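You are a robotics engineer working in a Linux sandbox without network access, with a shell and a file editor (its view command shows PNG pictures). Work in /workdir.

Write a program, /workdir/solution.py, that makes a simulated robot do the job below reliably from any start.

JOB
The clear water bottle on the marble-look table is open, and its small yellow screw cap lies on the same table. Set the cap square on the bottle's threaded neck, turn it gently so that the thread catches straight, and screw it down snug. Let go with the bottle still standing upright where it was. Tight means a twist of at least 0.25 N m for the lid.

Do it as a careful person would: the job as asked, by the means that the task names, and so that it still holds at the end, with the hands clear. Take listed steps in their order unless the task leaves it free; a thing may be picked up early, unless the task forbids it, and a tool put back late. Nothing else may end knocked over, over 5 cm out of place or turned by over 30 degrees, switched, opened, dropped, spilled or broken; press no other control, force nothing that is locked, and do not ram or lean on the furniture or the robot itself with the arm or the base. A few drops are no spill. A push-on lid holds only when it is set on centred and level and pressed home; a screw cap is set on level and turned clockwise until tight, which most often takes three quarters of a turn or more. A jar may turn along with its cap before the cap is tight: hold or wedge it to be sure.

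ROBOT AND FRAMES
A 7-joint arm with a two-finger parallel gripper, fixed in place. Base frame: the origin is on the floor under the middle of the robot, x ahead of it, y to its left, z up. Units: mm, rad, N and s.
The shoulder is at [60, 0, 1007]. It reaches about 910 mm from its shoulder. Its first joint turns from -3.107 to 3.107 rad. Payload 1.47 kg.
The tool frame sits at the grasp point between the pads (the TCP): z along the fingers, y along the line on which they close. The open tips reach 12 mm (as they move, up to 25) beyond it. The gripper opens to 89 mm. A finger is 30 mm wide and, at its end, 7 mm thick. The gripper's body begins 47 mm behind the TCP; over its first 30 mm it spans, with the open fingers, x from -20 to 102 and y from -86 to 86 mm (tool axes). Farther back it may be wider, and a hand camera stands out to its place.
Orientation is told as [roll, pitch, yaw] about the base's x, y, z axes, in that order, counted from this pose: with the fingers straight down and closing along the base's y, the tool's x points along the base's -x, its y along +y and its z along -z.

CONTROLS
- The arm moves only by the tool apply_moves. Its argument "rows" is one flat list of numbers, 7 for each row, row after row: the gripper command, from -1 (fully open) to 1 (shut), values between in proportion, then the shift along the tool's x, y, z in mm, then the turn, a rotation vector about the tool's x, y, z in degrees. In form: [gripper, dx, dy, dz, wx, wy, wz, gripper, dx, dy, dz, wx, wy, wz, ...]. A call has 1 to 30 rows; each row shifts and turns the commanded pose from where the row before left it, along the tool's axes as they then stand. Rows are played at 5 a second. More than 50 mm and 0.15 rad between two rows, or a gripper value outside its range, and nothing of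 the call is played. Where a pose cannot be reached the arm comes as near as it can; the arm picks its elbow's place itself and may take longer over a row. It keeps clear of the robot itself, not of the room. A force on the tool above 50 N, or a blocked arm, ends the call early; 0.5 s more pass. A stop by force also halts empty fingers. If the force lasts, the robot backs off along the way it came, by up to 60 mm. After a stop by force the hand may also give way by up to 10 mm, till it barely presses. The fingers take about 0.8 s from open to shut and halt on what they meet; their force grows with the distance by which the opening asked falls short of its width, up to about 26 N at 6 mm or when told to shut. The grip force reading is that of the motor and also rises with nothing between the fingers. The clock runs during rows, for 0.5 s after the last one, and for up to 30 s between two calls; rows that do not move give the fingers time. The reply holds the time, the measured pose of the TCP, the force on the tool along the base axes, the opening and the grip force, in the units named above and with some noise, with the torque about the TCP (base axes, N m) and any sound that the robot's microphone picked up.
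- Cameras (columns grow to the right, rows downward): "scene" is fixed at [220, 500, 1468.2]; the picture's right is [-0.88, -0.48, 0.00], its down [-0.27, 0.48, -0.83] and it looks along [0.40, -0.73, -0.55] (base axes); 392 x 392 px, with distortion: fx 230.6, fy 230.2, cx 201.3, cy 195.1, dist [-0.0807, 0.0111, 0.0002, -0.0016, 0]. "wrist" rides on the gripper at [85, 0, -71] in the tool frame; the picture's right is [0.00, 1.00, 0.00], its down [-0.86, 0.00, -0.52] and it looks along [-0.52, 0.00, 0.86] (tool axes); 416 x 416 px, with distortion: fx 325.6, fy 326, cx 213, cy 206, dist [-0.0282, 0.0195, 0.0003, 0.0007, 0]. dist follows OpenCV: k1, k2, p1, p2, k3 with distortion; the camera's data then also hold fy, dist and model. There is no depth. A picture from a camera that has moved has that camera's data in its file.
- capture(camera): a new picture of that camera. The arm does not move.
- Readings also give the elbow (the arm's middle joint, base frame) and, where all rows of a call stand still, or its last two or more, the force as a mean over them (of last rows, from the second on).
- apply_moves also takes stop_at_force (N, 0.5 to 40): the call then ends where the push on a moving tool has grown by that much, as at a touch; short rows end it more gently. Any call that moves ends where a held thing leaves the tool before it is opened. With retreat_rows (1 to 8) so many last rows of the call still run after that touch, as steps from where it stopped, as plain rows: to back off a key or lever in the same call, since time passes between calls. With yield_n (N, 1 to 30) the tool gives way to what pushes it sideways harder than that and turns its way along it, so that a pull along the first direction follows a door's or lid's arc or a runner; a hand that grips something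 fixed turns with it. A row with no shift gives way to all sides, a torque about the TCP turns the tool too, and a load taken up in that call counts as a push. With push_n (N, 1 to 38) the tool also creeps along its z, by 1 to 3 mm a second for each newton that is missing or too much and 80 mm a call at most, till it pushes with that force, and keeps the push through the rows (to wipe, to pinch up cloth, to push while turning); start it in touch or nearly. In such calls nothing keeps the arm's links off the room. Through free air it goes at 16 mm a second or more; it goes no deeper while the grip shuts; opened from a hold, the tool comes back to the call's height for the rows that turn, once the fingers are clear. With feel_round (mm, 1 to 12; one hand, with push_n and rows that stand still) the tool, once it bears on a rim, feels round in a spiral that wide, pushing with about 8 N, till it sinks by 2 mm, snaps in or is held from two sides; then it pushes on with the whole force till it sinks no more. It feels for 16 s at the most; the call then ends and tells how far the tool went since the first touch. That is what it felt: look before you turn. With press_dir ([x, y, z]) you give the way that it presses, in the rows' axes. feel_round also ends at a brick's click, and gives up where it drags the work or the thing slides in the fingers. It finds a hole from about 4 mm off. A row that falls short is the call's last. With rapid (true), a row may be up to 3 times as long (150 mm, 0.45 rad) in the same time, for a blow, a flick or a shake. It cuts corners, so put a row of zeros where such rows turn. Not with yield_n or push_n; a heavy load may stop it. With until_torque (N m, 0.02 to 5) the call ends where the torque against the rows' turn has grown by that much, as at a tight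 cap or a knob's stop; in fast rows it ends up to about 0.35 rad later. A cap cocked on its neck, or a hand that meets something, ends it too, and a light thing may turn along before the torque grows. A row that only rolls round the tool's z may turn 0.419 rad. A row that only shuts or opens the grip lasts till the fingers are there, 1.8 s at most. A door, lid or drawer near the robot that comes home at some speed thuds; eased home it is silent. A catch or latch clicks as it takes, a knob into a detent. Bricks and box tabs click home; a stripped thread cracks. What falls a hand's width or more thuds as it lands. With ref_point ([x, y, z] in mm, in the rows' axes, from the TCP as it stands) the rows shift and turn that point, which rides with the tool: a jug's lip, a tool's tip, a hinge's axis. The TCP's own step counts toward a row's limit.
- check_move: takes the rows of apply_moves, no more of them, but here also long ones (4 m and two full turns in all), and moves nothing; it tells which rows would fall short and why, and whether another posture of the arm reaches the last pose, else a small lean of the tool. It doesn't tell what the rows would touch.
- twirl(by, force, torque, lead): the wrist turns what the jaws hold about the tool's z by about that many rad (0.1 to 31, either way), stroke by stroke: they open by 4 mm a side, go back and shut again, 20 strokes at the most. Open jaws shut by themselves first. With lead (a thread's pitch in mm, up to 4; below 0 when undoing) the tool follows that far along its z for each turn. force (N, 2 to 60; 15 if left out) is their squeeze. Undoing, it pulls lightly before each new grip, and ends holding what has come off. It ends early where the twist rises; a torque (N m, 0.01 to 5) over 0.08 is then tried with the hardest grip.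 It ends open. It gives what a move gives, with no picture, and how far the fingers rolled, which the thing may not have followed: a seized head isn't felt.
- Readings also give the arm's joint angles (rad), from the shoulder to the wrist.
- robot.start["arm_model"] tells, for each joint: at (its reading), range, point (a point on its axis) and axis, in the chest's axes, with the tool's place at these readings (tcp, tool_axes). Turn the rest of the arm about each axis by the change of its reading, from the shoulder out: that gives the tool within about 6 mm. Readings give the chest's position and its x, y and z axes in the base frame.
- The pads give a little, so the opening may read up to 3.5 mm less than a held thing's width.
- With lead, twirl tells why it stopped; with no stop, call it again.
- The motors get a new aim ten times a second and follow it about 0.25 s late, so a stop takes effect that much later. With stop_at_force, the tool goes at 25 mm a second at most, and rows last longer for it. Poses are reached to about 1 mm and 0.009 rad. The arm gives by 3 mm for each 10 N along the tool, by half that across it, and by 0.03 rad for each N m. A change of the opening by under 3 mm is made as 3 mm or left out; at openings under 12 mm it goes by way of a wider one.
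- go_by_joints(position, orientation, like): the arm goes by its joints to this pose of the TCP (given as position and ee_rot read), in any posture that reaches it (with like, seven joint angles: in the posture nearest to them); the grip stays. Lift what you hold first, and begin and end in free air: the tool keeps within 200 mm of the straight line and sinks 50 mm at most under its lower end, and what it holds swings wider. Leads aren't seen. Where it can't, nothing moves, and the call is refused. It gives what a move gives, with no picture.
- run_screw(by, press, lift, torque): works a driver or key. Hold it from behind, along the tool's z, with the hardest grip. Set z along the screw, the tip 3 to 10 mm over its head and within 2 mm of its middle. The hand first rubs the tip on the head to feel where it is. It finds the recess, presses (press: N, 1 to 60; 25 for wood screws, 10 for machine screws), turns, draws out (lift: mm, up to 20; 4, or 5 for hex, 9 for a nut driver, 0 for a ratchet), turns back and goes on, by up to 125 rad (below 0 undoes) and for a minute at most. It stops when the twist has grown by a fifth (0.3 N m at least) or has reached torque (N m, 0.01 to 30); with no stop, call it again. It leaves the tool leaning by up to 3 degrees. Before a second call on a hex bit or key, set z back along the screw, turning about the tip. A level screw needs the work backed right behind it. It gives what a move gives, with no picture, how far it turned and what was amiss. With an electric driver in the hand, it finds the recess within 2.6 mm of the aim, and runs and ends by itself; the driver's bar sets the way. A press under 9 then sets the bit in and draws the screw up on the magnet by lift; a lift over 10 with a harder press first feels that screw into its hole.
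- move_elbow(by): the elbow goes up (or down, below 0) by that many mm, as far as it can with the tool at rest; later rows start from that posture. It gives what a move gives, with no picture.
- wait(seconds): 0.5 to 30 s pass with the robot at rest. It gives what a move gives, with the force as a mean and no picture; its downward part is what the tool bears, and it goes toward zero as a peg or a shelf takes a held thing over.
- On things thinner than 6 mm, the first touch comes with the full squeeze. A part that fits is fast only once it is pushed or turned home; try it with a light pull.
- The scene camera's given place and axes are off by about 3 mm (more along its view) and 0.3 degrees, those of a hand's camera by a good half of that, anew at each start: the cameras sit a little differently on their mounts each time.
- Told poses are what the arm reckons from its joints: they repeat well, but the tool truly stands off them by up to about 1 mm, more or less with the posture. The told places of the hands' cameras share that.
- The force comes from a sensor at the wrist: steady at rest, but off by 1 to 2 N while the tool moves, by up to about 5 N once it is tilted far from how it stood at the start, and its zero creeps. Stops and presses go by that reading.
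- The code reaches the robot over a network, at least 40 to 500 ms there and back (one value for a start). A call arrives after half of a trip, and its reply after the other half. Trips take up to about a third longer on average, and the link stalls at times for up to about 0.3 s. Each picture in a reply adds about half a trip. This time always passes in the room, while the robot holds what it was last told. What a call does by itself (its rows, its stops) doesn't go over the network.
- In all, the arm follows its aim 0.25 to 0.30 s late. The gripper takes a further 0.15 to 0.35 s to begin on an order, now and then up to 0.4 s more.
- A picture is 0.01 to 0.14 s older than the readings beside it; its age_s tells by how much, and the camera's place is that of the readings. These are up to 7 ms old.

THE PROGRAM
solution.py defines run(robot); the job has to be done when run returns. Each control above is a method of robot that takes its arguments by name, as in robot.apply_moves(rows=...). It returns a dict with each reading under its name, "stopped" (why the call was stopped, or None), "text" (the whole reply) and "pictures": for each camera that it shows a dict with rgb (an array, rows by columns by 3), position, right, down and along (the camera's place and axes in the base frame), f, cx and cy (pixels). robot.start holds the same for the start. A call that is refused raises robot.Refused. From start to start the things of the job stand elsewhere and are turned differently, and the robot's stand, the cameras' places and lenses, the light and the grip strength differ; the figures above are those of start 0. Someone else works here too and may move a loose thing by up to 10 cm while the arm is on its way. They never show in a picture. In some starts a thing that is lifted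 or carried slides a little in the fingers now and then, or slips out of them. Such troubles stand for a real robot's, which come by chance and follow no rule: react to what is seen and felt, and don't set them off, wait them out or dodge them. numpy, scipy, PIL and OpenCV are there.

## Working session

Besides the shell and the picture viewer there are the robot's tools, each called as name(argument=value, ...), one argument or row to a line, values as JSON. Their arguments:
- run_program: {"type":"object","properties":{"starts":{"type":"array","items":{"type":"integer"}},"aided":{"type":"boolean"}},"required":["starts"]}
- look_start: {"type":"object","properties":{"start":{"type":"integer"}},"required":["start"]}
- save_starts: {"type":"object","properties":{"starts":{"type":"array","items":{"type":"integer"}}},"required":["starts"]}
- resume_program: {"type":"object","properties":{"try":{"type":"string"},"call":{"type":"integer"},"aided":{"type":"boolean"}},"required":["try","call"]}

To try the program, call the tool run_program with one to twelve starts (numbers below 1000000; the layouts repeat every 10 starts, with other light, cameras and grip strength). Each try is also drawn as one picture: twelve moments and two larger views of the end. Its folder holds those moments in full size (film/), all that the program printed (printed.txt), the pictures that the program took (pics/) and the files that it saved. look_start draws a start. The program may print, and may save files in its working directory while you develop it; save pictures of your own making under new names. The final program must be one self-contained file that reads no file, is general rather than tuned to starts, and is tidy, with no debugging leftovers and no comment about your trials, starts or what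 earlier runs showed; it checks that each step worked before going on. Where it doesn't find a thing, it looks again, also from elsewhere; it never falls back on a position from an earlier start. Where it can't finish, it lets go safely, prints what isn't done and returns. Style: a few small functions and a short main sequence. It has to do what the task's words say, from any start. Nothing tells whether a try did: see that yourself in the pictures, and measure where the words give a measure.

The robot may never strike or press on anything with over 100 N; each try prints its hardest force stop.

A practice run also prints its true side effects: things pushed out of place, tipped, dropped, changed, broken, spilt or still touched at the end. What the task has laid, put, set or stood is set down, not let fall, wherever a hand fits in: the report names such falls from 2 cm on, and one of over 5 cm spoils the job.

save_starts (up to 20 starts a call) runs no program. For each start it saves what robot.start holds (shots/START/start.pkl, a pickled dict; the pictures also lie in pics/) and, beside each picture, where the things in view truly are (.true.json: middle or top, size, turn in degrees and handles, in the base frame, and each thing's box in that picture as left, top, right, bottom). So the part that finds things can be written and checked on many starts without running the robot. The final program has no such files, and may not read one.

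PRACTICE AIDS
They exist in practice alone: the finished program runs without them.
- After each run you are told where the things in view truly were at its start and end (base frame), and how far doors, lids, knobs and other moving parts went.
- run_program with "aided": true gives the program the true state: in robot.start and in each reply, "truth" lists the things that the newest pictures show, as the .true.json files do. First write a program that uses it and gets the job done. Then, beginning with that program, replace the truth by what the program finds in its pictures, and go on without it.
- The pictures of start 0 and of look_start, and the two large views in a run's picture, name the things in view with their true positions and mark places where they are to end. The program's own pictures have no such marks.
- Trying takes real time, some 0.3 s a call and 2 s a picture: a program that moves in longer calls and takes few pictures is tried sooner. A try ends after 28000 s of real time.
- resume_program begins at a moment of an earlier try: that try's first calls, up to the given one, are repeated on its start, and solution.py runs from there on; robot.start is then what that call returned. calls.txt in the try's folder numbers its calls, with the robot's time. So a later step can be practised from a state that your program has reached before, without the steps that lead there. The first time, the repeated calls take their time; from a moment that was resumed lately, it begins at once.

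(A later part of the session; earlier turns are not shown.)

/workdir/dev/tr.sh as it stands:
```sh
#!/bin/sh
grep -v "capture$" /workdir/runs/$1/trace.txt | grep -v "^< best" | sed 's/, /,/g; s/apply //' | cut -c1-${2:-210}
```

View /workdir/runs/035_start45/film.png

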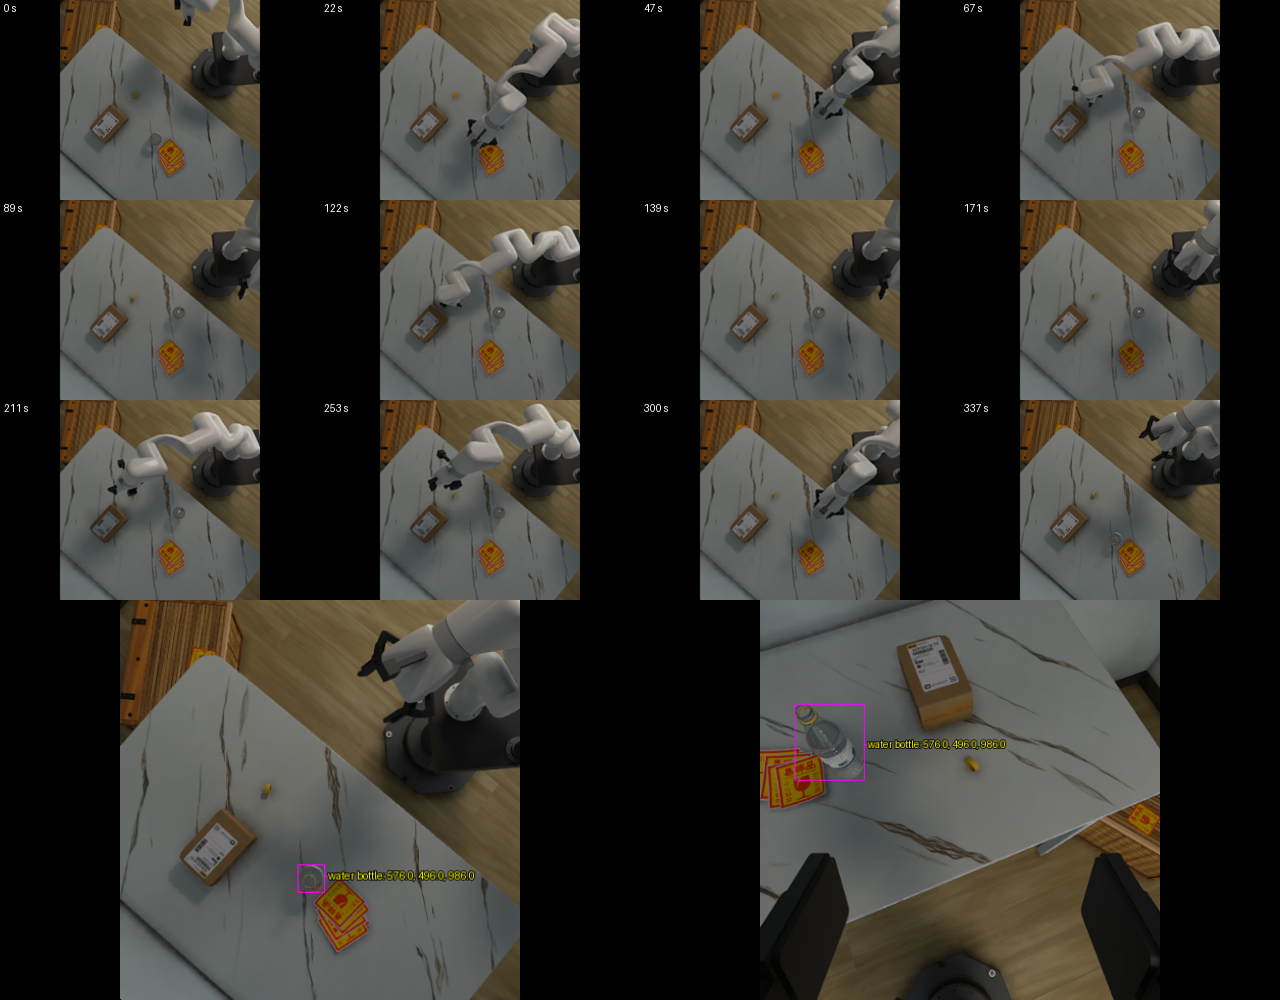

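```bash
cd /workdir; dev/tr.sh 035_start47 215 | grep -v "^< find_cap\|^< find_ring\|go_by" | sed -n '10,215p'
```

```text
        truth [('water',[559.0,482.0,986.0],-80.0,0),('lid',[601.0,177.0,886.0],-45.0,0)]
  10 4  t 21.2 [546.8,472.6,1212.8] [-0.001,0.751,-2.379] j7 0.052 F [-1.1,-0.6,-2.3] T [0.23,-0.29,-0.03] w 70.0 0.1 
  11 4 {'stop_at_force': 6} t 24.7 [547.4,472.0,1153.3] [-0.002,0.75,-2.37] j7 0.038 F [-1.0,-0.8,-2.3] T [0.25,-0.29,-0.01] w 70.0 0.1 
  13 22 {'stop_at_force': 5} t 30.5 [551.2,472.3,1092.5] [-0.002,0.751,-2.368] j7 0.049 F [-1.0,-0.7,-2.4] T [0.26,-0.28,-0.01] w 70.0 0.3 
  14 4  t 32.8 [551.2,472.2,1092.3] [-0.002,0.75,-2.37] j7 0.049 F [-1.1,-0.7,-2.3] T [0.24,-0.28,-0.02] w 38.0 0.1 
  15 4  t 35.1 [551.1,472.2,1092.4] [-0.002,0.751,-2.368] j7 0.049 F [-1.3,-0.5,-2.2] T [0.23,-0.31,-0.02] w 26.8 27.7 
        truth [('water',[560.0,481.0,987.0],-80.0,0),('lid',[601.0,177.0,886.0],-45.0,0)]
> carry (.,.,[-112.17,-119.82,0.0])
  16 8  t 37.6 [550.9,472.3,1104.2] [-0.002,0.749,-2.377] j7 0.065 F [-1.0,-0.8,-6.5] T [0.22,-0.24,0.0] w 26.8 28.0 
        truth [('water',[560.0,481.0,999.0],-81.0,0),('lid',[601.0,177.0,886.0],-45.0,0)]
  17 22 {'stop_at_force': 2.5} t 39.8 [533.1,454.3,1105.3] [-0.002,0.749,-2.386] j7 0.058 F [-1.5,-0.7,-2.0] T [0.26,-0.29,-0.01] w 28.0 0.2 stopped in row 5: the force on the tool changed by as much as was asked; t
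        truth [('water',[538.0,464.0,987.0],-83.0,2),('lid',[601.0,177.0,886.0],-45.0,0)]
> set_down (.,.)
  18 4  t 42.1 [533.6,454.2,1105.1] [-0.002,0.749,-2.386] j7 0.054 F [-0.8,-0.7,-2.3] T [0.24,-0.26,-0.01] w 69.5 0.0 
        truth [('water',[536.0,466.0,986.0],-83.0,0),('lid',[601.0,177.0,886.0],-45.0,0)]
  19 6  t 44.3 [533.7,454.5,1161.8] [-0.002,0.749,-2.386] j7 0.04 F [-0.9,-0.7,-2.3] T [0.23,-0.27,0.0] w 69.5 0.0 
< set_down  = None
! carry Trouble('what was carried slipped or met something')
! move_bottle Trouble('what was carried slipped or met something')
! cap_bottle Trouble('what was carried slipped or met something')
> cap_bottle (.,.)
  20 7  t 46.6 [533.2,454.7,1299.7] [-0.002,0.749,-2.384] j7 0.049 F [-1.2,-0.8,-2.4] T [0.25,-0.31,-0.03] w 69.5 0.1 
        truth [('water',[536.0,466.0,986.0],-83.0,0)]
  21 4  t 48.9 [533.3,454.5,1299.7] [-0.002,0.749,-2.386] j7 0.049 F [-1.1,-0.9,-2.3] T [0.25,-0.29,-0.02] w 88.8 0.0 
< find_table ((.)) = None
< find_table ((.,.)) = None
< find_table ((.,.,.)) = 880.07
> move_bottle (.,.,[446.06,366.58,1078.07])
  28 20  t 63.9 [525.9,456.6,1214.6] [0.0,0.749,-2.372] j7 0.033 F [-1.2,-0.8,-2.1] T [0.23,-0.29,-0.03] w 88.8 0.1 
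        truth [('water',[536.0,466.0,986.0],-83.0,0),('lid',[601.0,177.0,886.0],-45.0,0)]
  29 4  t 66.0 [525.2,455.8,1214.8] [-0.001,0.749,-2.372] j7 0.031 F [-1.0,-0.7,-2.3] T [0.23,-0.27,-0.01] w 69.5 0.0 
  30 5 {'stop_at_force': 6} t 69.6 [525.6,456.0,1154.8] [0.0,0.75,-2.363] j7 0.016 F [-0.9,-0.6,-2.0] T [0.2,-0.25,-0.01] w 69.5 0.2 
  32 22 {'stop_at_force': 5} t 75.5 [525.3,455.5,1093.5] [0.0,0.75,-2.363] j7 0.03 F [-0.9,-0.6,-2.2] T [0.22,-0.27,-0.01] w 69.5 0.1 
  33 4  t 77.5 [525.4,455.4,1093.3] [0.0,0.751,-2.366] j7 0.04 F [-0.9,-0.8,-2.3] T [0.24,-0.27,0.0] w 37.5 0.1 
  34 4  t 79.8 [525.3,455.5,1093.3] [0.0,0.751,-2.366] j7 0.04 F [-1.1,-0.6,-2.2] T [0.22,-0.28,0.01] w 26.5 27.5 
        truth [('water',[536.0,466.0,987.0],-83.0,0),('lid',[601.0,177.0,886.0],-45.0,0)]
> carry (.,.,[-90.16,-99.83,0.0])
  35 8  t 82.3 [525.6,455.4,1106.0] [-0.002,0.749,-2.367] j7 0.035 F [-1.1,-1.0,-6.6] T [0.24,-0.26,0.01] w 26.5 27.9 
        truth [('water',[536.0,466.0,999.0],-83.0,0),('lid',[601.0,177.0,886.0],-45.0,0)]
  36 18 {'stop_at_force': 2.5} t 85.6 [491.8,418.7,1106.3] [0.0,0.75,-2.376] j7 -0.019 F [-1.5,-0.5,-2.3] T [0.27,-0.3,-0.01] w 27.5 0.3 stopped in row 8: the force on the tool changed by as much as was asked; the c
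        truth [('water',[501.0,429.0,987.0],-85.0,0),('lid',[601.0,177.0,886.0],-45.0,0)]
> set_down (.,.)
  37 4  t 87.9 [491.5,418.5,1105.9] [0.0,0.75,-2.374] j7 -0.021 F [-1.2,-0.9,-2.2] T [0.26,-0.3,-0.01] w 70.0 0.1 
        truth [('water',[501.0,429.0,986.0],-85.0,0),('lid',[601.0,177.0,886.0],-45.0,0)]
  38 6  t 90.0 [490.9,418.2,1163.8] [0.0,0.752,-2.375] j7 -0.023 F [-1.3,-0.9,-2.5] T [0.26,-0.33,-0.03] w 70.0 0.0 
< set_down  = None
! carry Trouble('what was carried slipped or met something')
! move_bottle Trouble('what was carried slipped or met something')
! cap_bottle Trouble('what was carried slipped or met something')
> cap_bottle (.,.)
  39 7  t 92.3 [491.3,417.0,1299.7] [0.0,0.751,-2.374] j7 -0.002 F [-1.2,-1.1,-2.4] T [0.29,-0.31,0.0] w 70.0 0.1 
        truth [('water',[501.0,429.0,986.0],-85.0,0)]
  40 4  t 94.6 [491.3,416.9,1299.5] [0.0,0.751,-2.374] j7 -0.002 F [-1.2,-1.0,-2.5] T [0.29,-0.32,-0.01] w 88.8 0.0 
< find_table ((.)) = None
< find_table ((.,.)) = None
< find_table ((.,.,.)) = 879.422
> move_bottle (.,.,[440.77,369.33,1077.42])
  47 18  t 109.5 [491.3,417.5,1212.7] [0.011,0.748,-2.363] j7 -0.023 F [-0.9,-0.8,-2.5] T [0.25,-0.28,0.0] w 88.8 0.1 
        truth [('water',[501.0,429.0,986.0],-85.0,0),('lid',[601.0,177.0,886.0],-45.0,0)]
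  48 4  t 111.7 [491.3,417.6,1212.7] [0.011,0.748,-2.363] j7 -0.023 F [-0.9,-0.9,-2.5] T [0.26,-0.28,0.01] w 70.0 0.1 
  49 4 {'stop_at_force': 6} t 115.2 [489.0,419.8,1153.7] [0.0,0.747,-2.37] j7 -0.024 F [-0.8,-0.8,-2.4] T [0.26,-0.27,0.0] w 70.0 0.0 
  51 22 {'stop_at_force': 5} t 121.0 [491.8,418.5,1093.6] [-0.007,0.752,-2.373] j7 -0.037 F [-1.1,-0.9,-2.5] T [0.27,-0.31,-0.01] w 70.0 0.0 
  52 4  t 123.1 [491.8,418.5,1093.8] [-0.007,0.752,-2.373] j7 -0.037 F [-1.0,-0.9,-2.5] T [0.27,-0.3,0.0] w 38.0 0.0 
  53 4  t 125.2 [491.7,418.6,1093.8] [-0.005,0.753,-2.374] j7 -0.037 F [-1.3,-0.7,-2.5] T [0.25,-0.32,0.0] w 26.5 28.3 
        truth [('water',[502.0,428.0,987.0],-85.0,0),('lid',[601.0,177.0,886.0],-45.0,0)]
> carry (.,.,[-60.02,-59.98,0.0])
  54 8  t 127.7 [491.4,419.1,1106.3] [-0.007,0.75,-2.376] j7 -0.035 F [-1.0,-0.8,-6.7] T [0.22,-0.27,-0.01] w 26.5 27.9 
        truth [('water',[501.0,429.0,999.0],-85.0,0),('lid',[601.0,177.0,886.0],-45.0,0)]
  55 12 {'stop_at_force': 2.5} t 132.2 [432.1,358.3,1104.7] [0.005,0.757,-2.366] j7 -0.124 F [-1.1,-1.0,-6.5] T [0.23,-0.25,-0.01] w 26.0 27.5 
        truth [('water',[443.0,369.0,997.0],-87.0,1),('lid',[601.0,177.0,886.0],-45.0,0)]
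> set_down (.,.)
  56 27 {'stop_at_force': 3} t 135.7 [432.5,358.2,1094.3] [0.005,0.757,-2.365] j7 -0.129 F [-1.1,-0.7,-5.1] T [0.23,-0.3,-0.02] w 26.0 28.3 stopped in row 13: the force on the tool changed by as much as was asked; t
        truth [('water',[443.0,369.0,987.0],-87.0,0),('lid',[601.0,177.0,886.0],-45.0,0)]
  57 4  t 138.2 [431.8,357.8,1094.5] [0.007,0.759,-2.365] j7 -0.129 F [-1.0,-0.9,-2.2] T [0.24,-0.27,0.0] w 70.0 0.1 
        truth [('water',[443.0,369.0,986.0],-87.0,0),('lid',[601.0,177.0,886.0],-45.0,0)]
  58 7  t 140.5 [432.2,357.3,1162.5] [0.007,0.759,-2.365] j7 -0.113 F [-1.1,-1.0,-2.7] T [0.3,-0.32,-0.01] w 70.0 0.0 
< set_down  = None
< carry  = None
< move_bottle  = None
> take_cap (.,.)
  59 18  t 145.0 [602.9,179.3,1161.8] [-0.009,0.011,2.859] j7 0.614 F [-0.5,-0.5,0.2] T [0.06,-0.07,0.0] w 70.0 0.1 
  60 4  t 147.1 [602.9,179.2,1162.1] [-0.009,0.011,2.859] j7 0.613 F [-0.5,-0.4,0.2] T [0.04,-0.07,0.0] w 55.2 0.1 
  61 10 {'stop_at_force': 6} t 154.7 [603.0,179.4,999.1] [-0.001,0.005,2.859] j7 0.616 F [-0.3,-0.6,0.2] T [0.07,-0.05,0.0] w 55.2 0.0 
  63 13 {'stop_at_force': 5} t 158.7 [599.4,177.9,939.0] [0.002,-0.005,2.859] j7 0.614 F [-0.4,-0.5,0.1] T [0.06,-0.06,0.0] w 55.2 0.0 
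  65 6 {'stop_at_force': 5} t 161.5 [600.8,177.4,915.5] [0.0,0.005,2.859] j7 0.618 F [-0.1,-0.1,0.0] T [0.01,-0.02,0.0] w 55.2 0.0 
  66 29 {'stop_at_force': 3} t 165.1 [601.5,177.7,902.3] [-0.003,-0.002,2.859] j7 0.613 F [-0.5,-0.5,1.0] T [0.02,-0.02,-0.01] w 55.2 0.0 stopped in row 14: the force on the tool changed by as much as was asked; the
  67 3  t 166.6 [601.1,177.9,906.3] [-0.005,-0.002,2.859] j7 0.611 F [-0.3,-0.3,0.3] T [0.04,-0.04,-0.01] w 55.2 0.0 
< find_edge (.,[600.63,177.71,880.3],14.5,12,5.0) = [601.63,176.91,880.3]
  69 2  t 168.5 [601.7,177.1,907.4] [-0.002,0.005,2.859] j7 0.616 F [-0.1,-0.3,0.2] T [0.04,-0.01,-0.01] w 55.2 0.0 
  70 4  t 170.5 [601.7,177.2,907.4] [0.007,0.002,2.859] j7 0.62 F [0.0,-0.3,0.2] T [0.03,-0.01,-0.01] w 38.0 0.1 
  71 4  t 172.6 [601.8,177.2,907.5] [0.007,0.002,2.859] j7 0.62 F [-0.1,-0.2,0.4] T [0.02,-0.02,-0.01] w 31.2 28.1 
        truth [('water',[443.0,369.0,986.0],-87.0,0),('lid',[601.0,177.0,887.0],-45.0,0)]
< take_cap  = None
> measure_neck (.,.)
  72 23  t 178.1 [601.2,175.9,1162.0] [-0.008,0.011,2.859] j7 0.609 F [-0.4,-0.4,0.2] T [0.04,-0.06,0.0] w 31.2 28.1 
        truth [('water',[443.0,369.0,986.0],-87.0,0),('lid',[601.0,176.0,1141.0],-45.0,1)]
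  73 14  t 179.5 [568.9,215.3,1162.0] [-0.012,0.014,2.972] j7 0.586 F [-0.2,-0.1,0.0] T [0.02,-0.03,0.0] w 0.0 22.5 heard: thud stopped in row 3: the held thing left the tool; the commanded pose is now the measured 
        truth [('water',[443.0,369.0,986.0],-87.0,0),('lid',[575.0,219.0,887.0],101.0,180)]
! measure_neck Trouble('the hand was stopped on its way')
! cap_bottle Trouble('the hand was stopped on its way')
> cap_bottle (.,.)
  74 7  t 181.8 [568.6,215.1,1299.7] [-0.201,0.302,2.942] j7 0.583 F [-0.8,-0.9,-0.8] T [0.14,-0.14,0.03] w 0.0 22.0 
        truth [('water',[443.0,369.0,986.0],-87.0,0),('lid',[575.0,219.0,886.0],101.0,180)]
  75 4  t 184.5 [568.6,215.1,1299.6] [-0.201,0.302,2.942] j7 0.583 F [-0.7,-1.0,-0.8] T [0.14,-0.14,0.03] w 88.8 0.1 
        truth [('water',[443.0,369.0,986.0],-87.0,0)]
> take_cap (.,.)
  82 28  t 201.0 [578.4,221.4,1162.9] [-0.003,0.0,1.843] j7 1.742 F [-0.2,-0.3,0.2] T [0.02,-0.03,0.0] w 88.8 0.1 
        truth [('water',[443.0,369.0,986.0],-87.0,0),('lid',[575.0,219.0,886.0],101.0,180)]
  83 4  t 203.3 [578.4,221.5,1162.8] [-0.003,0.0,1.843] j7 1.742 F [-0.2,-0.2,0.2] T [0.02,-0.03,0.0] w 54.8 0.0 
  84 10 {'stop_at_force': 6} t 210.8 [577.6,221.6,999.8] [-0.003,0.0,1.843] j7 1.738 F [-0.1,-0.3,0.5] T [0.04,-0.02,0.0] w 54.8 0.0 
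  86 13 {'stop_at_force': 5} t 214.9 [575.0,222.1,940.0] [0.003,0.005,1.852] j7 1.74 F [-0.2,-0.4,0.3] T [0.05,-0.02,-0.01] w 54.8 0.0 
  88 6 {'stop_at_force': 5} t 217.5 [574.6,222.1,916.4] [0.004,-0.007,1.85] j7 1.733 F [-0.3,-0.4,0.2] T [0.05,-0.05,0.0] w 54.8 0.0 
  89 29 {'stop_at_force': 3} t 221.5 [574.3,221.8,902.0] [-0.002,0.0,1.85] j7 1.742 F [0.0,-0.4,0.8] T [0.06,-0.01,0.0] w 54.8 0.0 stopped in row 15: the force on the tool changed by as much as was asked; the comman
  90 3  t 223.0 [574.3,221.8,906.7] [-0.002,0.0,1.85] j7 1.742 F [-0.4,-0.4,0.0] T [0.05,-0.05,-0.01] w 54.8 0.2 
< find_edge (.,[574.79,221.51,880.0],14.5,12,5.0) = [574.29,221.11,880.0]
  92 2  t 224.8 [574.3,221.8,906.6] [-0.002,0.0,1.85] j7 1.742 F [-0.4,-0.3,-0.2] T [0.03,-0.05,-0.01] w 54.8 0.0 
  93 4  t 226.9 [574.3,221.8,906.6] [-0.002,0.0,1.85] j7 1.742 F [-0.3,-0.3,-0.1] T [0.04,-0.05,-0.01] w 38.0 0.2 
  94 4  t 229.2 [574.3,221.8,906.7] [-0.002,0.0,1.85] j7 1.742 F [-0.3,-0.4,0.0] T [0.04,-0.04,-0.01] w 31.2 28.4 
        truth [('water',[443.0,369.0,986.0],-87.0,0),('lid',[575.0,219.0,887.0],101.0,180)]
< take_cap  = None
> measure_neck (.,.)
  95 23  t 234.7 [574.8,222.0,1161.7] [0.005,0.004,1.85] j7 1.731 F [-0.3,-0.1,-0.1] T [0.0,-0.04,0.0] w 31.2 28.2 
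        truth [('water',[443.0,369.0,986.0],-87.0,0),('lid',[575.0,219.0,1142.0],101.0,180)]
  96 16  t 238.9 [442.0,372.6,1163.1] [0.0,0.002,-2.815] j7 0.525 F [-0.4,-0.5,-0.1] T [0.07,-0.06,0.0] w 31.2 27.7 
        truth [('water',[443.0,369.0,986.0],-87.0,0),('lid',[444.0,373.0,1143.0],-166.0,180)]
< find_edge (.,[443.66,369.96,1078.0],14.8,5,0.6) = [442.96,370.26,1078.0]
  98 30  t 246.4 [443.7,369.0,1162.9] [0.005,-0.002,0.33] j7 -2.529 F [-0.3,-0.4,-0.2] T [0.05,-0.05,-0.01] w 30.8 28.4 
        truth [('water',[443.0,369.0,986.0],-87.0,0),('lid',[442.0,368.0,1143.0],18.0,180)]
< find_edge (.,[440.96,370.26,1078.0],14.8,5,0.6) = [441.46,370.26,1078.0]
< measure_neck  = [-0.75,0.0,0.0]
> set_cap_on (.,.,[-0.75,0.0,0.0])
  100 8 {'stop_at_force': 5} t 249.4 [446.5,371.6,1129.7] [-0.004,-0.007,0.328] j7 -2.534 F [-0.3,-0.4,0.1] T [0.05,-0.05,0.0] w 30.8 27.6 
        truth [('water',[443.0,369.0,986.0],-87.0,0),('lid',[445.0,371.0,1110.0],18.0,180)]
  101 6 {'push_n': 4} t 251.5 [446.7,371.6,1119.8] [-0.004,-0.005,0.328] j7 -2.536 F [-0.3,-0.4,0.0] T [0.05,-0.04,0.0] w 30.8 28.3 
        truth [('water',[443.0,369.0,986.0],-87.0,0),('lid',[445.0,371.0,1100.0],18.0,180)]
  102 6 {'push_n': 4} t 253.6 [446.6,371.8,1119.7] [-0.002,-0.007,0.328] j7 -2.538 F [-0.3,-0.5,3.3] T [0.05,-0.01,0.0] w 30.8 27.9 
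< find_edge (.,[446.6,371.8,1093.0],14.5,12,5.0) = [444.9,372.4,1093.0]
< find_edge (.,[441.46,370.26,1078.0],14.8,5,0.6) = [441.16,370.36,1078.0]
  104 4  t 255.8 [446.6,371.4,1125.1] [0.005,-0.002,0.328] j7 -2.539 F [-0.4,-0.3,-0.3] T [0.03,-0.06,0.0] w 30.8 28.3 
        truth [('water',[443.0,369.0,986.0],-87.0,0),('lid',[445.0,371.0,1105.0],18.0,180)]
  105 3  t 257.3 [446.8,371.5,1129.3] [0.005,-0.002,0.328] j7 -2.538 F [-0.3,-0.4,-0.2] T [0.05,-0.04,-0.01] w 30.8 28.1 
        truth [('water',[443.0,369.0,986.0],-87.0,0),('lid',[445.0,371.0,1109.0],18.0,180)]
  106 2  t 258.6 [442.4,370.1,1129.2] [-0.007,0.002,0.328] j7 -2.534 F [-0.2,-0.4,-0.1] T [0.05,-0.02,-0.01] w 30.8 28.1 
        truth [('water',[443.0,369.0,986.0],-87.0,0),('lid',[441.0,369.0,1109.0],18.0,180)]
  107 6 {'push_n': 4} t 260.7 [442.6,370.1,1119.8] [-0.007,0.002,0.328] j7 -2.538 F [-0.3,-0.5,0.2] T [0.07,-0.03,0.0] w 30.8 27.8 
        truth [('water',[443.0,369.0,986.0],-87.0,0),('lid',[441.0,369.0,1100.0],18.0,180)]
  108 6 {'push_n': 4} t 262.8 [442.6,370.2,1119.8] [-0.004,0.0,0.328] j7 -2.539 F [-0.5,-1.2,4.9] T [0.11,-0.02,0.0] w 30.8 28.1 
        truth [('water',[443.0,369.0,987.0],-87.0,0),('lid',[441.0,369.0,1100.0],18.0,180)]
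< find_edge (.,[442.6,370.2,1093.0],14.5,12,5.0) = [441.4,371.0,1093.0]
< find_edge (.,[441.16,370.36,1078.0],14.8,5,0.6) = [441.26,370.46,1078.0]
  110 4  t 265.0 [442.8,369.8,1125.7] [-0.004,0.0,0.328] j7 -2.538 F [-0.3,-0.6,0.1] T [0.07,-0.05,0.0] w 30.8 27.8 
        truth [('water',[443.0,369.0,986.0],-87.0,0),('lid',[441.0,369.0,1106.0],18.0,180)]
  111 2  t 266.3 [442.9,369.7,1129.0] [0.004,0.003,0.328] j7 -2.539 F [-0.2,-0.4,-0.2] T [0.05,-0.02,-0.01] w 30.8 28.0 
        truth [('water',[443.0,369.0,986.0],-87.0,0),('lid',[441.0,369.0,1109.0],18.0,180)]
  112 2  t 267.6 [442.4,370.2,1129.0] [-0.004,0.0,0.337] j7 -2.545 F [-0.2,-0.4,-0.2] T [0.05,-0.03,0.0] w 30.8 28.2 
  113 6 {'push_n': 4} t 269.7 [442.8,370.1,1119.7] [-0.004,-0.002,0.337] j7 -2.548 F [-0.1,-0.7,2.0] T [0.08,-0.01,0.0] w 30.8 28.0 
        truth [('water',[443.0,369.0,986.0],-87.0,0),('lid',[441.0,369.0,1100.0],18.0,180)]
  114 6 {'push_n': 4} t 271.8 [442.8,370.1,1119.7] [-0.002,-0.002,0.337] j7 -2.548 F [0.0,-0.7,3.9] T [0.1,0.02,0.0] w 30.8 27.7 
< find_edge (.,[442.8,370.1,1093.0],14.5,12,5.0) = [441.1,370.9,1093.0]
< find_edge (.,[441.26,370.46,1078.0],14.8,5,0.6) = [440.96,370.36,1078.0]
  116 4  t 274.1 [442.6,369.9,1126.4] [-0.004,0.0,0.337] j7 -2.546 F [-0.4,-0.4,-0.3] T [0.05,-0.04,0.0] w 30.8 27.9 
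        truth [('water',[443.0,369.0,986.0],-87.0,0),('lid',[441.0,369.0,1106.0],18.0,180)]
  117 2  t 275.4 [442.6,369.8,1128.1] [0.004,0.003,0.337] j7 -2.548 F [-0.2,-0.6,-0.4] T [0.07,-0.02,-0.01] w 30.8 27.7 
        truth [('water',[443.0,369.0,986.0],-87.0,0),('lid',[441.0,369.0,1108.0],18.0,180)]
  118 2  t 276.7 [443.2,369.1,1128.9] [0.002,0.0,0.332] j7 -2.545 F [0.0,-0.5,0.0] T [0.06,0.0,-0.01] w 30.8 27.9 
        truth [('water',[443.0,369.0,986.0],-87.0,0),('lid',[441.0,368.0,1109.0],18.0,180)]
  119 6 {'push_n': 4} t 278.8 [442.2,369.1,1119.7] [0.0,-0.002,0.332] j7 -2.548 F [-0.8,-0.9,2.8] T [0.02,0.0,0.0] w 30.8 28.1 
        truth [('water',[443.0,369.0,987.0],-87.0,0),('lid',[441.0,368.0,1100.0],18.0,180)]
  120 6 {'push_n': 4} t 280.9 [442.2,369.2,1119.7] [0.002,-0.004,0.331] j7 -2.548 F [0.0,-0.7,5.2] T [-0.01,0.02,0.01] w 30.8 28.0 
        truth [('water',[443.0,369.0,986.0],-87.0,0),('lid',[441.0,368.0,1100.0],18.0,180)]
< find_edge (.,[442.2,369.2,1093.0],14.5,12,5.0) = [441.0,370.1,1093.0]
< find_edge (.,[440.96,370.36,1078.0],14.8,5,0.6) = [441.16,370.26,1078.0]
  122 4  t 283.1 [442.3,369.2,1125.6] [0.002,-0.002,0.331] j7 -2.546 F [-0.2,-0.7,-0.2] T [0.1,-0.02,-0.01] w 30.8 28.0 
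        truth [('water',[443.0,369.0,986.0],-87.0,0),('lid',[441.0,368.0,1105.0],18.0,180)]
  123 2  t 284.4 [442.2,368.9,1128.6] [0.002,0.0,0.332] j7 -2.546 F [-0.1,-0.8,-0.4] T [0.1,0.0,-0.01] w 30.8 27.8 
        truth [('water',[443.0,369.0,986.0],-87.0,0),('lid',[441.0,368.0,1109.0],18.0,180)]
  124 2  t 285.7 [443.2,369.5,1128.8] [0.002,-0.002,0.332] j7 -2.545 F [-0.2,-0.8,-0.2] T [0.1,-0.02,-0.01] w 30.8 27.6 
        truth [('water',[443.0,369.0,986.0],-87.0,0),('lid',[441.0,369.0,1109.0],18.0,180)]
  125 6 {'push_n': 4} t 287.8 [443.0,369.9,1119.7] [0.002,-0.002,0.332] j7 -2.546 F [0.1,-0.2,2.6] T [0.03,-0.04,0.0] w 30.8 28.5 
        truth [('water',[443.0,369.0,987.0],-87.0,0),('lid',[441.0,369.0,1100.0],18.0,180)]
  126 6 {'push_n': 4} t 289.9 [442.9,369.9,1119.7] [0.0,-0.002,0.332] j7 -2.546 F [-0.1,-0.5,3.9] T [0.0,-0.02,0.0] w 30.8 27.6 
        truth [('water',[443.0,369.0,986.0],-87.0,0),('lid',[441.0,369.0,1100.0],18.0,180)]
< find_edge (.,[442.9,369.9,1093.0],14.5,12,5.0) = [441.5,370.7,1093.0]
< find_edge (.,[441.16,370.26,1078.0],14.8,5,0.6) = [441.26,370.06,1078.0]
  128 4  t 292.2 [442.9,369.9,1126.0] [0.002,-0.002,0.332] j7 -2.545 F [-0.2,-0.6,-0.2] T [0.08,-0.03,-0.01] w 30.8 27.9 
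        truth [('water',[443.0,369.0,986.0],-87.0,0),('lid',[441.0,369.0,1106.0],18.0,180)]
  129 2  t 293.5 [443.1,369.9,1128.1] [0.002,0.0,0.332] j7 -2.545 F [-0.2,-0.5,0.0] T [0.07,-0.03,-0.02] w 30.8 27.2 
        truth [('water',[443.0,369.0,986.0],-87.0,0),('lid',[441.0,369.0,1108.0],18.0,180)]
  130 2  t 294.8 [442.2,369.1,1129.1] [-0.007,-0.005,0.332] j7 -2.543 F [-0.2,-0.8,-0.1] T [0.1,-0.02,-0.01] w 30.8 27.6 
        truth [('water',[443.0,369.0,986.0],-87.0,0),('lid',[441.0,368.0,1109.0],18.0,180)]
  131 6 {'push_n': 4} t 296.9 [442.4,369.5,1119.7] [-0.005,-0.005,0.331] j7 -2.546 F [0.2,-0.3,2.2] T [0.09,0.0,0.0] w 30.8 28.1 
        truth [('water',[443.0,369.0,986.0],-87.0,0),('lid',[441.0,368.0,1100.0],18.0,180)]
  132 6 {'push_n': 4} t 299.0 [442.3,369.5,1119.7] [-0.005,-0.005,0.331] j7 -2.546 F [0.1,-0.6,4.3] T [0.11,0.03,0.0] w 30.8 27.4 
< find_edge (.,[442.3,369.5,1093.0],14.5,12,5.0) = [441.0,370.1,1093.0]
< find_edge (.,[441.26,370.06,1078.0],14.8,5,0.6) = [441.26,370.16,1078.0]
  134 4  t 301.2 [441.9,369.4,1127.0] [0.002,0.0,0.332] j7 -2.546 F [-0.2,-0.7,-0.3] T [0.1,-0.02,-0.01] w 30.8 27.8 
        truth [('water',[443.0,369.0,986.0],-87.0,0),('lid',[440.0,368.0,1107.0],18.0,180)]
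  135 2  t 302.5 [443.6,369.3,1127.0] [0.002,0.0,0.332] j7 -2.548 F [-0.2,-0.5,-0.2] T [0.07,-0.03,-0.01] w 30.8 27.5 
        truth [('water',[443.0,369.0,986.0],-87.0,0),('lid',[442.0,368.0,1107.0],18.0,180)]
  136 6 {'push_n': 4} t 304.7 [443.4,369.6,1119.6] [0.002,-0.002,0.332] j7 -2.55 F [0.0,-0.8,3.3] T [0.06,-0.01,0.0] w 30.8 28.0 
        truth [('water',[443.0,369.0,986.0],-87.0,0),('lid',[442.0,369.0,1100.0],18.0,180)]
  137 6 {'push_n': 4} t 306.7 [443.3,369.6,1119.6] [0.002,-0.003,0.331] j7 -2.55 F [0.0,-0.9,4.7] T [0.04,0.0,0.0] w 30.8 28.0 
> put_cap_down (.,.)
  138 5  t 308.6 [443.1,369.3,1160.2] [0.002,0.0,0.332] j7 -2.534 F [-0.4,-0.5,-0.3] T [0.07,-0.06,0.0] w 30.8 27.9 
        truth [('water',[443.0,369.0,986.0],-87.0,0),('lid',[441.0,368.0,1140.0],18.0,180)]
  139 2  t 310.0 [443.1,369.1,1163.3] [0.003,0.0,0.332] j7 -2.534 F [-0.2,-0.6,-0.3] T [0.09,-0.02,0.0] w 30.8 27.7 
```

```bash
cd /workdir; dev/tr.sh 035_start43 190 | grep -v "^< find_cap\|^< find_ring\|go_by" | awk '/^> tighten/{f=1} f{print} /^[<!] tighten/{f=0}' | head -110; dev/tr.sh 035_start41 190 | awk '/^> tighten/{f=1} f{print} /^[<!] tighten/{f=0}' 
```

```text
> tighten (.)
  63 4 {'push_n': 20} t 124.4 [540.9,268.6,1121.3] [0.007,0.01,-2.233] j7 -0.344 F [-1.3,-0.9,18.5] T [-0.04,0.05,0.01] w 21.6 1.2 
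  64 4 {'push_n': 38} t 126.5 [540.7,268.6,1121.4] [0.009,0.019,-2.234] j7 -0.344 F [-1.9,-1.0,36.9] T [-0.09,0.09,0.02] w 19.1 11.0 
  65 4 {'push_n': 38} t 128.7 [541.2,268.6,1120.1] [-0.004,0.004,-2.236] j7 -0.342 F [0.2,-0.2,37.3] T [0.03,-0.06,0.0] w 26.8 7.7 
  66 4 {'push_n': 38} t 131.0 [540.9,268.9,1121.4] [0.004,0.002,-2.234] j7 -0.34 F [2.0,1.7,37.7] T [0.12,-0.11,0.0] w 18.7 5.2 
  67 8 {'push_n': 38} t 134.4 [540.8,268.6,1121.3] [0.003,0.002,-2.48] j7 -0.101 F [-0.2,0.0,37.0] T [0.03,-0.08,0.23] w 18.0 8.3 
        truth [('water',[541.0,268.0,986.0],164.0,0),('lid',[541.0,268.0,1090.0],-103.0,0)]
  68 4 {'push_n': 38} t 136.3 [540.8,268.6,1121.3] [0.003,0.003,-2.48] j7 -0.099 F [0.1,-0.6,39.9] T [0.02,-0.02,0.01] w 17.6 8.1 
  69 4 {'push_n': 38} t 138.6 [541.1,268.3,1121.2] [-0.004,0.0,-2.485] j7 -0.098 F [0.8,0.0,38.4] T [0.05,-0.11,0.04] w 15.6 11.7 
  70 4 {'push_n': 38} t 140.5 [541.1,268.3,1119.9] [0.0,-0.002,-2.486] j7 -0.096 F [-0.5,0.0,37.7] T [0.05,-0.09,-0.01] w 24.9 7.1 
  71 8 {'push_n': 38} t 143.3 [540.9,268.8,1120.3] [-0.002,-0.001,-2.723] j7 0.136 F [-1.8,-0.2,38.7] T [-0.04,-0.05,0.22] w 19.6 5.0 
        truth [('water',[541.0,268.0,986.0],155.0,0),('lid',[541.0,268.0,1090.0],-116.0,0)]
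  72 4 {'push_n': 38} t 144.6 [540.8,268.9,1120.3] [0.002,-0.002,-2.725] j7 0.138 F [1.5,1.4,38.8] T [0.0,-0.13,0.21] w 19.6 5.6 
  73 4 {'push_n': 38} t 146.0 [540.7,269.0,1120.3] [0.003,0.002,-2.726] j7 0.141 F [0.0,-0.5,39.1] T [-0.01,-0.03,0.23] w 19.6 5.4 
  74 4 {'push_n': 38} t 147.4 [540.7,269.0,1120.4] [0.003,0.0,-2.726] j7 0.141 F [0.2,-0.2,37.8] T [-0.03,-0.03,0.21] w 19.6 5.1 
  75 8 {'push_n': 38} t 149.7 [541.1,268.7,1120.2] [-0.003,0.0,-2.974] j7 0.38 F [1.5,0.7,37.6] T [0.1,-0.1,0.29] w 19.6 5.1 
        truth [('water',[541.0,268.0,986.0],142.0,0),('lid',[541.0,268.0,1090.0],-129.0,0)]
  76 4 {'push_n': 38} t 151.1 [541.1,269.0,1120.2] [0.002,0.0,-2.976] j7 0.384 F [-0.8,-0.6,39.1] T [0.06,-0.1,0.24] w 19.6 5.4 
  77 4 {'push_n': 38} t 152.4 [541.1,269.0,1120.1] [0.002,0.0,-2.976] j7 0.386 F [-0.9,-0.6,38.7] T [0.03,-0.09,0.23] w 19.6 5.6 
  78 4 {'push_n': 38} t 153.8 [541.1,268.9,1120.2] [0.0,0.0,-2.976] j7 0.386 F [-0.6,-0.3,38.9] T [0.06,-0.05,0.21] w 19.6 6.0 
  79 8 {'push_n': 38} t 156.0 [541.1,268.6,1119.9] [-0.004,0.002,3.063] j7 0.621 F [0.5,0.9,38.1] T [0.09,-0.11,0.26] w 20.0 5.4 
        truth [('water',[541.0,268.0,986.0],129.0,0),('lid',[541.0,268.0,1090.0],-142.0,0)]
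  80 4 {'push_n': 38} t 157.3 [541.2,268.6,1119.9] [-0.004,0.0,3.061] j7 0.623 F [-0.6,0.0,38.4] T [0.07,-0.11,0.24] w 20.0 5.9 
  81 4 {'push_n': 38} t 158.7 [541.3,269.1,1119.9] [0.009,-0.003,3.059] j7 0.628 F [-0.3,1.0,38.3] T [0.02,-0.11,0.23] w 20.0 5.8 
  82 4 {'push_n': 38} t 160.1 [541.2,268.8,1119.9] [0.0,0.0,3.06] j7 0.627 F [-1.4,-0.1,38.7] T [0.02,-0.12,0.24] w 20.0 6.2 
        truth [('water',[541.0,268.0,986.0],129.0,0),('lid',[541.0,268.0,1090.0],-143.0,0)]
  83 8 {'push_n': 38} t 162.8 [540.7,267.5,1117.3] [0.004,-0.005,2.801] j7 0.878 F [-2.3,0.7,32.9] T [0.3,-0.02,-0.01] w 26.8 13.0 
        truth [('water',[541.0,268.0,987.0],116.0,0),('lid',[541.0,268.0,1090.0],-156.0,0)]
  84 4 {'push_n': 38} t 164.6 [539.8,268.6,1086.5] [0.019,-0.021,2.8] j7 0.88 F [1.3,0.8,9.9] T [-0.05,-0.05,-0.01] w 68.9 7.3 
        truth [('water',[540.0,268.0,987.0],116.0,0),('lid',[540.0,268.0,1090.0],-156.0,0)]
  85 4 {'push_n': 38} t 166.5 [540.5,268.6,1073.6] [-0.01,0.01,2.8] j7 0.878 F [0.9,0.4,24.1] T [-0.09,0.11,0.01] w 74.8 2.8 
        truth [('water',[541.0,268.0,987.0],116.0,0),('lid',[541.0,268.0,1090.0],-156.0,0)]
  86 4 {'push_n': 38} t 167.9 [541.0,269.8,1072.5] [-0.005,0.007,2.8] j7 0.881 F [0.7,1.1,36.0] T [-0.13,0.2,-0.01] w 77.7 3.2 
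        truth [('water',[541.0,268.0,986.0],116.0,0),('lid',[541.0,268.0,1090.0],-156.0,0)]
  87 8 {'push_n': 38} t 169.3 [541.7,271.6,1074.3] [0.005,0.012,2.721] j7 0.967 F [0.7,1.1,12.3] T [0.29,-0.1,0.03] w 62.7 6.6 stopped in row 5: the held thing left the tool; the commanded p
        truth [('water',[540.0,264.0,987.0],111.0,1),('lid',[538.0,263.0,1091.0],-161.0,1)]
  88 4 {'push_n': 15} t 170.7 [542.5,271.4,1080.9] [-0.009,0.007,2.716] j7 0.963 F [0.2,1.4,17.0] T [-0.3,-0.04,-0.01] w 29.9 11.2 
        truth [('water',[539.0,261.0,987.0],111.0,3),('lid',[536.0,256.0,1091.0],-161.0,3)]
  89 4 {'push_n': 5} t 172.1 [542.3,271.3,1080.9] [-0.001,-0.009,2.719] j7 0.96 F [0.1,1.4,5.6] T [0.04,-0.17,0.01] w 29.9 11.8 
  90 4 {'push_n': 1} t 173.4 [542.4,271.4,1081.1] [0.009,-0.007,2.717] j7 0.963 F [-0.1,0.7,1.2] T [0.04,-0.09,0.0] w 29.9 12.1 
        truth [('water',[539.0,261.0,987.0],111.0,3),('lid',[536.0,255.0,1091.0],-161.0,3)]
! tighten Trouble('the cap is not tight')
> tighten (.)
  109 4 {'push_n': 20} t 207.0 [541.2,267.4,1121.3] [0.002,-0.012,0.064] j7 -2.594 F [-1.0,-0.8,18.7] T [-0.1,0.02,-0.01] w 21.1 1.1 
  110 4 {'push_n': 38} t 209.2 [541.1,267.0,1120.3] [0.009,-0.019,0.063] j7 -2.595 F [-2.5,-2.1,38.5] T [-0.11,0.05,0.05] w 25.5 8.6 
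  111 4 {'push_n': 38} t 210.6 [541.4,267.4,1121.1] [0.0,-0.004,0.063] j7 -2.59 F [0.3,-0.5,37.9] T [0.05,-0.12,0.0] w 20.5 7.1 
  112 4 {'push_n': 38} t 211.9 [541.3,267.4,1121.1] [0.0,-0.004,0.063] j7 -2.59 F [0.3,-0.5,38.0] T [0.05,-0.12,0.0] w 20.5 6.9 
  113 8 {'push_n': 38} t 214.1 [540.2,267.0,1121.1] [0.002,0.002,-0.175] j7 -2.361 F [0.0,-0.1,37.2] T [-0.07,-0.1,0.31] w 20.5 7.2 
        truth [('water',[541.0,266.0,986.0],97.0,0),('lid',[541.0,266.0,1090.0],-175.0,0)]
  114 4 {'push_n': 15} t 215.5 [540.7,267.4,1121.5] [-0.009,0.016,-0.182] j7 -2.351 F [-0.5,0.8,15.9] T [0.06,-0.16,0.02] w 19.6 4.7 
  115 4 {'push_n': 5} t 217.2 [540.3,267.2,1121.8] [-0.011,0.012,-0.181] j7 -2.349 F [-0.1,-0.1,0.9] T [0.02,-0.07,-0.01] w 21.1 0.3 stopped in row 4: the held thing left the tool; the comma
  116 4 {'push_n': 1} t 218.6 [540.3,267.4,1121.6] [-0.002,0.0,-0.182] j7 -2.353 F [-0.6,0.1,0.3] T [-0.02,-0.08,-0.01] w 21.1 0.1 
< tighten  = None
> tighten (.)
  74 4 {'push_n': 20} t 169.0 [511.7,280.9,1121.1] [0.007,0.014,-2.19] j7 -0.349 F [-0.6,-0.5,19.3] T [0.06,0.03,-0.02] w 22.0 1.3 
        truth [('water',[512.0,280.0,986.0],-30.0,0),('lid',[513.0,280.0,1090.0],-97.0,0)]
  75 4 {'push_n': 38} t 170.6 [511.9,281.2,1120.8] [0.009,0.013,-2.19] j7 -0.347 F [-2.1,-1.8,37.5] T [-0.07,0.06,0.0] w 24.4 5.3 
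        truth [('water',[513.0,280.0,986.0],-30.0,0),('lid',[513.0,280.0,1090.0],-97.0,0)]
  76 4 {'push_n': 38} t 173.1 [512.0,281.1,1121.3] [0.0,0.007,-2.19] j7 -0.347 F [-0.4,-0.6,38.4] T [0.03,0.08,0.0] w 19.2 16.3 
        truth [('water',[512.0,280.0,986.0],-30.0,0),('lid',[512.0,280.0,1090.0],-97.0,0)]
  77 4 {'push_n': 38} t 174.7 [511.7,281.1,1120.4] [0.002,0.002,-2.191] j7 -0.346 F [1.0,0.5,40.8] T [0.13,-0.04,0.0] w 24.4 6.7 
  78 8 {'push_n': 38} t 178.0 [512.0,280.7,1121.1] [0.002,0.005,-2.433] j7 -0.108 F [-0.1,-1.3,38.6] T [0.07,0.09,0.24] w 18.8 13.8 
        truth [('water',[512.0,280.0,986.0],-33.0,0),('lid',[512.0,280.0,1090.0],-111.0,0)]
  79 4 {'push_n': 38} t 180.7 [511.9,280.7,1120.3] [0.002,0.0,-2.436] j7 -0.105 F [1.7,0.5,38.0] T [0.11,0.03,0.03] w 24.8 2.9 
  80 4 {'push_n': 38} t 184.1 [512.4,280.3,1121.1] [-0.005,0.0,-2.436] j7 -0.108 F [1.2,1.0,37.2] T [0.13,-0.05,-0.01] w 18.0 13.7 
  81 4 {'push_n': 38} t 186.3 [512.6,280.8,1119.1] [0.0,-0.005,-2.436] j7 -0.105 F [-0.3,-0.9,38.5] T [0.06,-0.01,-0.01] w 29.2 11.8 
  82 8 {'push_n': 38} t 189.2 [512.7,281.2,1118.9] [0.002,-0.005,-2.677] j7 0.134 F [0.5,-0.4,38.1] T [0.05,-0.01,0.26] w 30.0 10.2 
        truth [('water',[513.0,280.0,986.0],-44.0,0),('lid',[512.0,280.0,1090.0],-125.0,0)]
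  83 4 {'push_n': 38} t 191.6 [512.5,281.1,1121.0] [0.004,0.0,-2.684] j7 0.141 F [0.4,-0.3,38.0] T [0.06,0.05,0.21] w 19.2 4.2 
        truth [('water',[513.0,280.0,986.0],-45.0,0),('lid',[512.0,280.0,1090.0],-125.0,0)]
  84 4 {'push_n': 38} t 193.2 [512.8,280.7,1121.0] [-0.005,-0.001,-2.684] j7 0.136 F [-0.1,-0.5,38.0] T [0.07,0.02,0.05] w 19.2 4.1 
        truth [('water',[513.0,280.0,986.0],-45.0,0),('lid',[513.0,280.0,1090.0],-125.0,0)]
  85 4 {'push_n': 38} t 194.8 [512.8,280.7,1121.0] [-0.003,-0.001,-2.684] j7 0.138 F [0.0,-0.5,37.9] T [0.08,0.04,0.04] w 19.2 3.6 
  86 8 {'push_n': 38} t 197.2 [512.9,280.3,1120.9] [0.004,0.005,-2.927] j7 0.38 F [0.2,-0.9,37.9] T [0.02,0.07,0.31] w 19.2 3.6 
        truth [('water',[513.0,279.0,986.0],-58.0,0),('lid',[513.0,279.0,1090.0],-139.0,0)]
  87 4 {'push_n': 15} t 198.8 [513.1,280.0,1121.3] [0.004,-0.019,-2.936] j7 0.386 F [2.1,1.1,16.0] T [0.14,-0.16,0.08] w 17.6 1.4 
        truth [('water',[513.0,279.0,987.0],-59.0,0),('lid',[512.0,279.0,1090.0],-139.0,0)]
  88 4 {'push_n': 5} t 200.4 [513.4,280.0,1121.5] [0.003,-0.018,-2.934] j7 0.384 F [0.5,0.5,5.8] T [0.12,-0.05,0.01] w 17.6 1.2 
        truth [('water',[513.0,279.0,987.0],-59.0,0),('lid',[513.0,279.0,1090.0],-139.0,0)]
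  89 4 {'push_n': 1} t 202.0 [513.6,279.6,1121.7] [0.0,-0.005,-2.934] j7 0.382 F [-0.3,-0.6,0.9] T [0.06,-0.01,0.0] w 17.2 0.2 
        truth [('water',[513.0,279.0,986.0],-59.0,0),('lid',[513.0,279.0,1090.0],-139.0,0)]
< tighten  = None
```

```bash
cd /workdir; ls dev; ls runs | awk -F_ '{print $1}' | uniq -c | tr '\n' ' '; for d in runs/0[01]*_* runs/02[0-7]*; do echo "== $d $(ls $d | tr '\n' ' ') $(wc -l < $d/printed.txt)"; done | cut -c1-150 | head -70
```

```text
base.py
c1.py
core.py
core_v1.py
core_v2.py
core_v3.py
e1.py
e10.py
e11.py
e12.py
e13.py
e14.py
e2.py
e3.py
e4.py
e5.py
e6.py
e7.py
e8.py
e9.py
hand.py
inhand.py
lib.py
m_scene0.png
m_scene1.png
m_wrist0.png
m_wrist1.png
mk.sh
mont.py
p1.py
rel.py
s1.py
sheet.py
sheet_scene.png
sheet_wrist.png
stat.py
t1.py
tr.sh
trace.py
v1.py
v2.py
v3.py
v4.py
v5.py
v6.py
vis.py
x1.py
x2.py
x3.py
z.png
      1 002       1 003       1 004       1 005       1 006       1 007       1 008       1 009       1 010       1 011       1 012       1 013       1 014       1 015       1 016       1 017      12 018       3 019       1 020       6 021       1 022       1 023       1 024       1 025       1 026       1 027      10 028      12 029       1 030       1 031       1 032      12 033       1 034      12 035 == runs/002_start2 pics  
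== runs/003_start2 calls.txt film film.png pics printed.txt solution.py  20
== runs/004_start2 calls.txt film film.png log.pkl pics printed.txt solution.py  25
== runs/005_start2 calls.txt film film.png log.pkl pics printed.txt solution.py  56
== runs/006_start2 calls.txt film film.png log.pkl pics printed.txt solution.py  34
== runs/007_start2 calls.txt film film.png log.pkl pics printed.txt solution.py  34
== runs/008_start2 calls.txt film film.png log.pkl printed.txt solution.py  65
== runs/009_start2 calls.txt film film.png log.pkl pics printed.txt solution.py  32
== runs/010_start2 calls.txt film film.png log.pkl pics printed.txt solution.py  44
== runs/011_start2 calls.txt film film.png log.pkl printed.txt solution.py  36
== runs/012_start1 calls.txt film film.png log.pkl pics printed.txt solution.py  54
== runs/013_start1 calls.txt film film.png pics printed.txt solution.py  17
== runs/014_start1 calls.txt film film.png log.pkl pics printed.txt solution.py  32
== runs/015_start1 calls.txt film film.png log.pkl printed.txt solution.py  25
== runs/016_start1 calls.txt film film.png log.pkl printed.txt solution.py  64
== runs/017_start11 calls.txt film film.png log.pkl pics printed.txt solution.py  17
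== runs/018_start0 calls.txt film film.png log.pkl pics printed.txt solution.py  12
== runs/018_start1 calls.txt film film.png log.pkl pics printed.txt solution.py  12
== runs/018_start17 calls.txt film film.png log.pkl pics printed.txt solution.py  12
== runs/018_start19 calls.txt film film.png log.pkl pics printed.txt solution.py  12
== runs/018_start2 calls.txt film film.png log.pkl pics printed.txt solution.py  12
== runs/018_start3 calls.txt film film.png log.pkl pics printed.txt solution.py  12
== runs/018_start4 calls.txt film film.png log.pkl pics printed.txt solution.py  12
== runs/018_start5 calls.txt film film.png log.pkl pics printed.txt solution.py  12
== runs/018_start6 calls.txt film film.png log.pkl pics printed.txt solution.py  12
== runs/018_start7 calls.txt film film.png log.pkl pics printed.txt solution.py  12
== runs/018_start8 calls.txt film film.png log.pkl pics printed.txt solution.py  12
== runs/018_start9 calls.txt film film.png log.pkl pics printed.txt solution.py  12
== runs/019_start1 calls.txt film film.png log.pkl pics printed.txt solution.py trace.txt  1
== runs/019_start2 calls.txt film film.png log.pkl pics printed.txt solution.py trace.txt  0
== runs/019_start3 calls.txt film film.png log.pkl pics printed.txt solution.py trace.txt  0
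== runs/020_start3 calls.txt film film.png log.pkl pics printed.txt solution.py trace.txt  0
== runs/021_start0 calls.txt film film.png log.pkl pics printed.txt solution.py trace.txt  0
== runs/021_start1 calls.txt film film.png log.pkl pics printed.txt solution.py trace.txt  1
== runs/021_start4 calls.txt film film.png log.pkl pics printed.txt solution.py trace.txt  1
== runs/021_start5 calls.txt film film.png log.pkl pics printed.txt solution.py trace.txt  1
== runs/021_start6 calls.txt film film.png log.pkl pics printed.txt solution.py trace.txt  0
== runs/021_start9 calls.txt film film.png log.pkl pics printed.txt solution.py trace.txt  0
== runs/022_start0 calls.txt film film.png log.pkl printed.txt solution.py trace.txt  0
== runs/023_start4 calls.txt film film.png log.pkl printed.txt solution.py trace.txt  0
== runs/024_start0 calls.txt film film.png log.pkl printed.txt solution.py trace.txt  0
== runs/025_start9 calls.txt film film.png log.pkl printed.txt solution.py trace.txt  0
== runs/026_start4 calls.txt film film.png log.pkl printed.txt solution.py trace.txt  0
== runs/027_start6 calls.txt film film.png log.pkl printed.txt solution.py trace.txt  0bash: runs/002_start2/printed.txt: No such file or directory
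```

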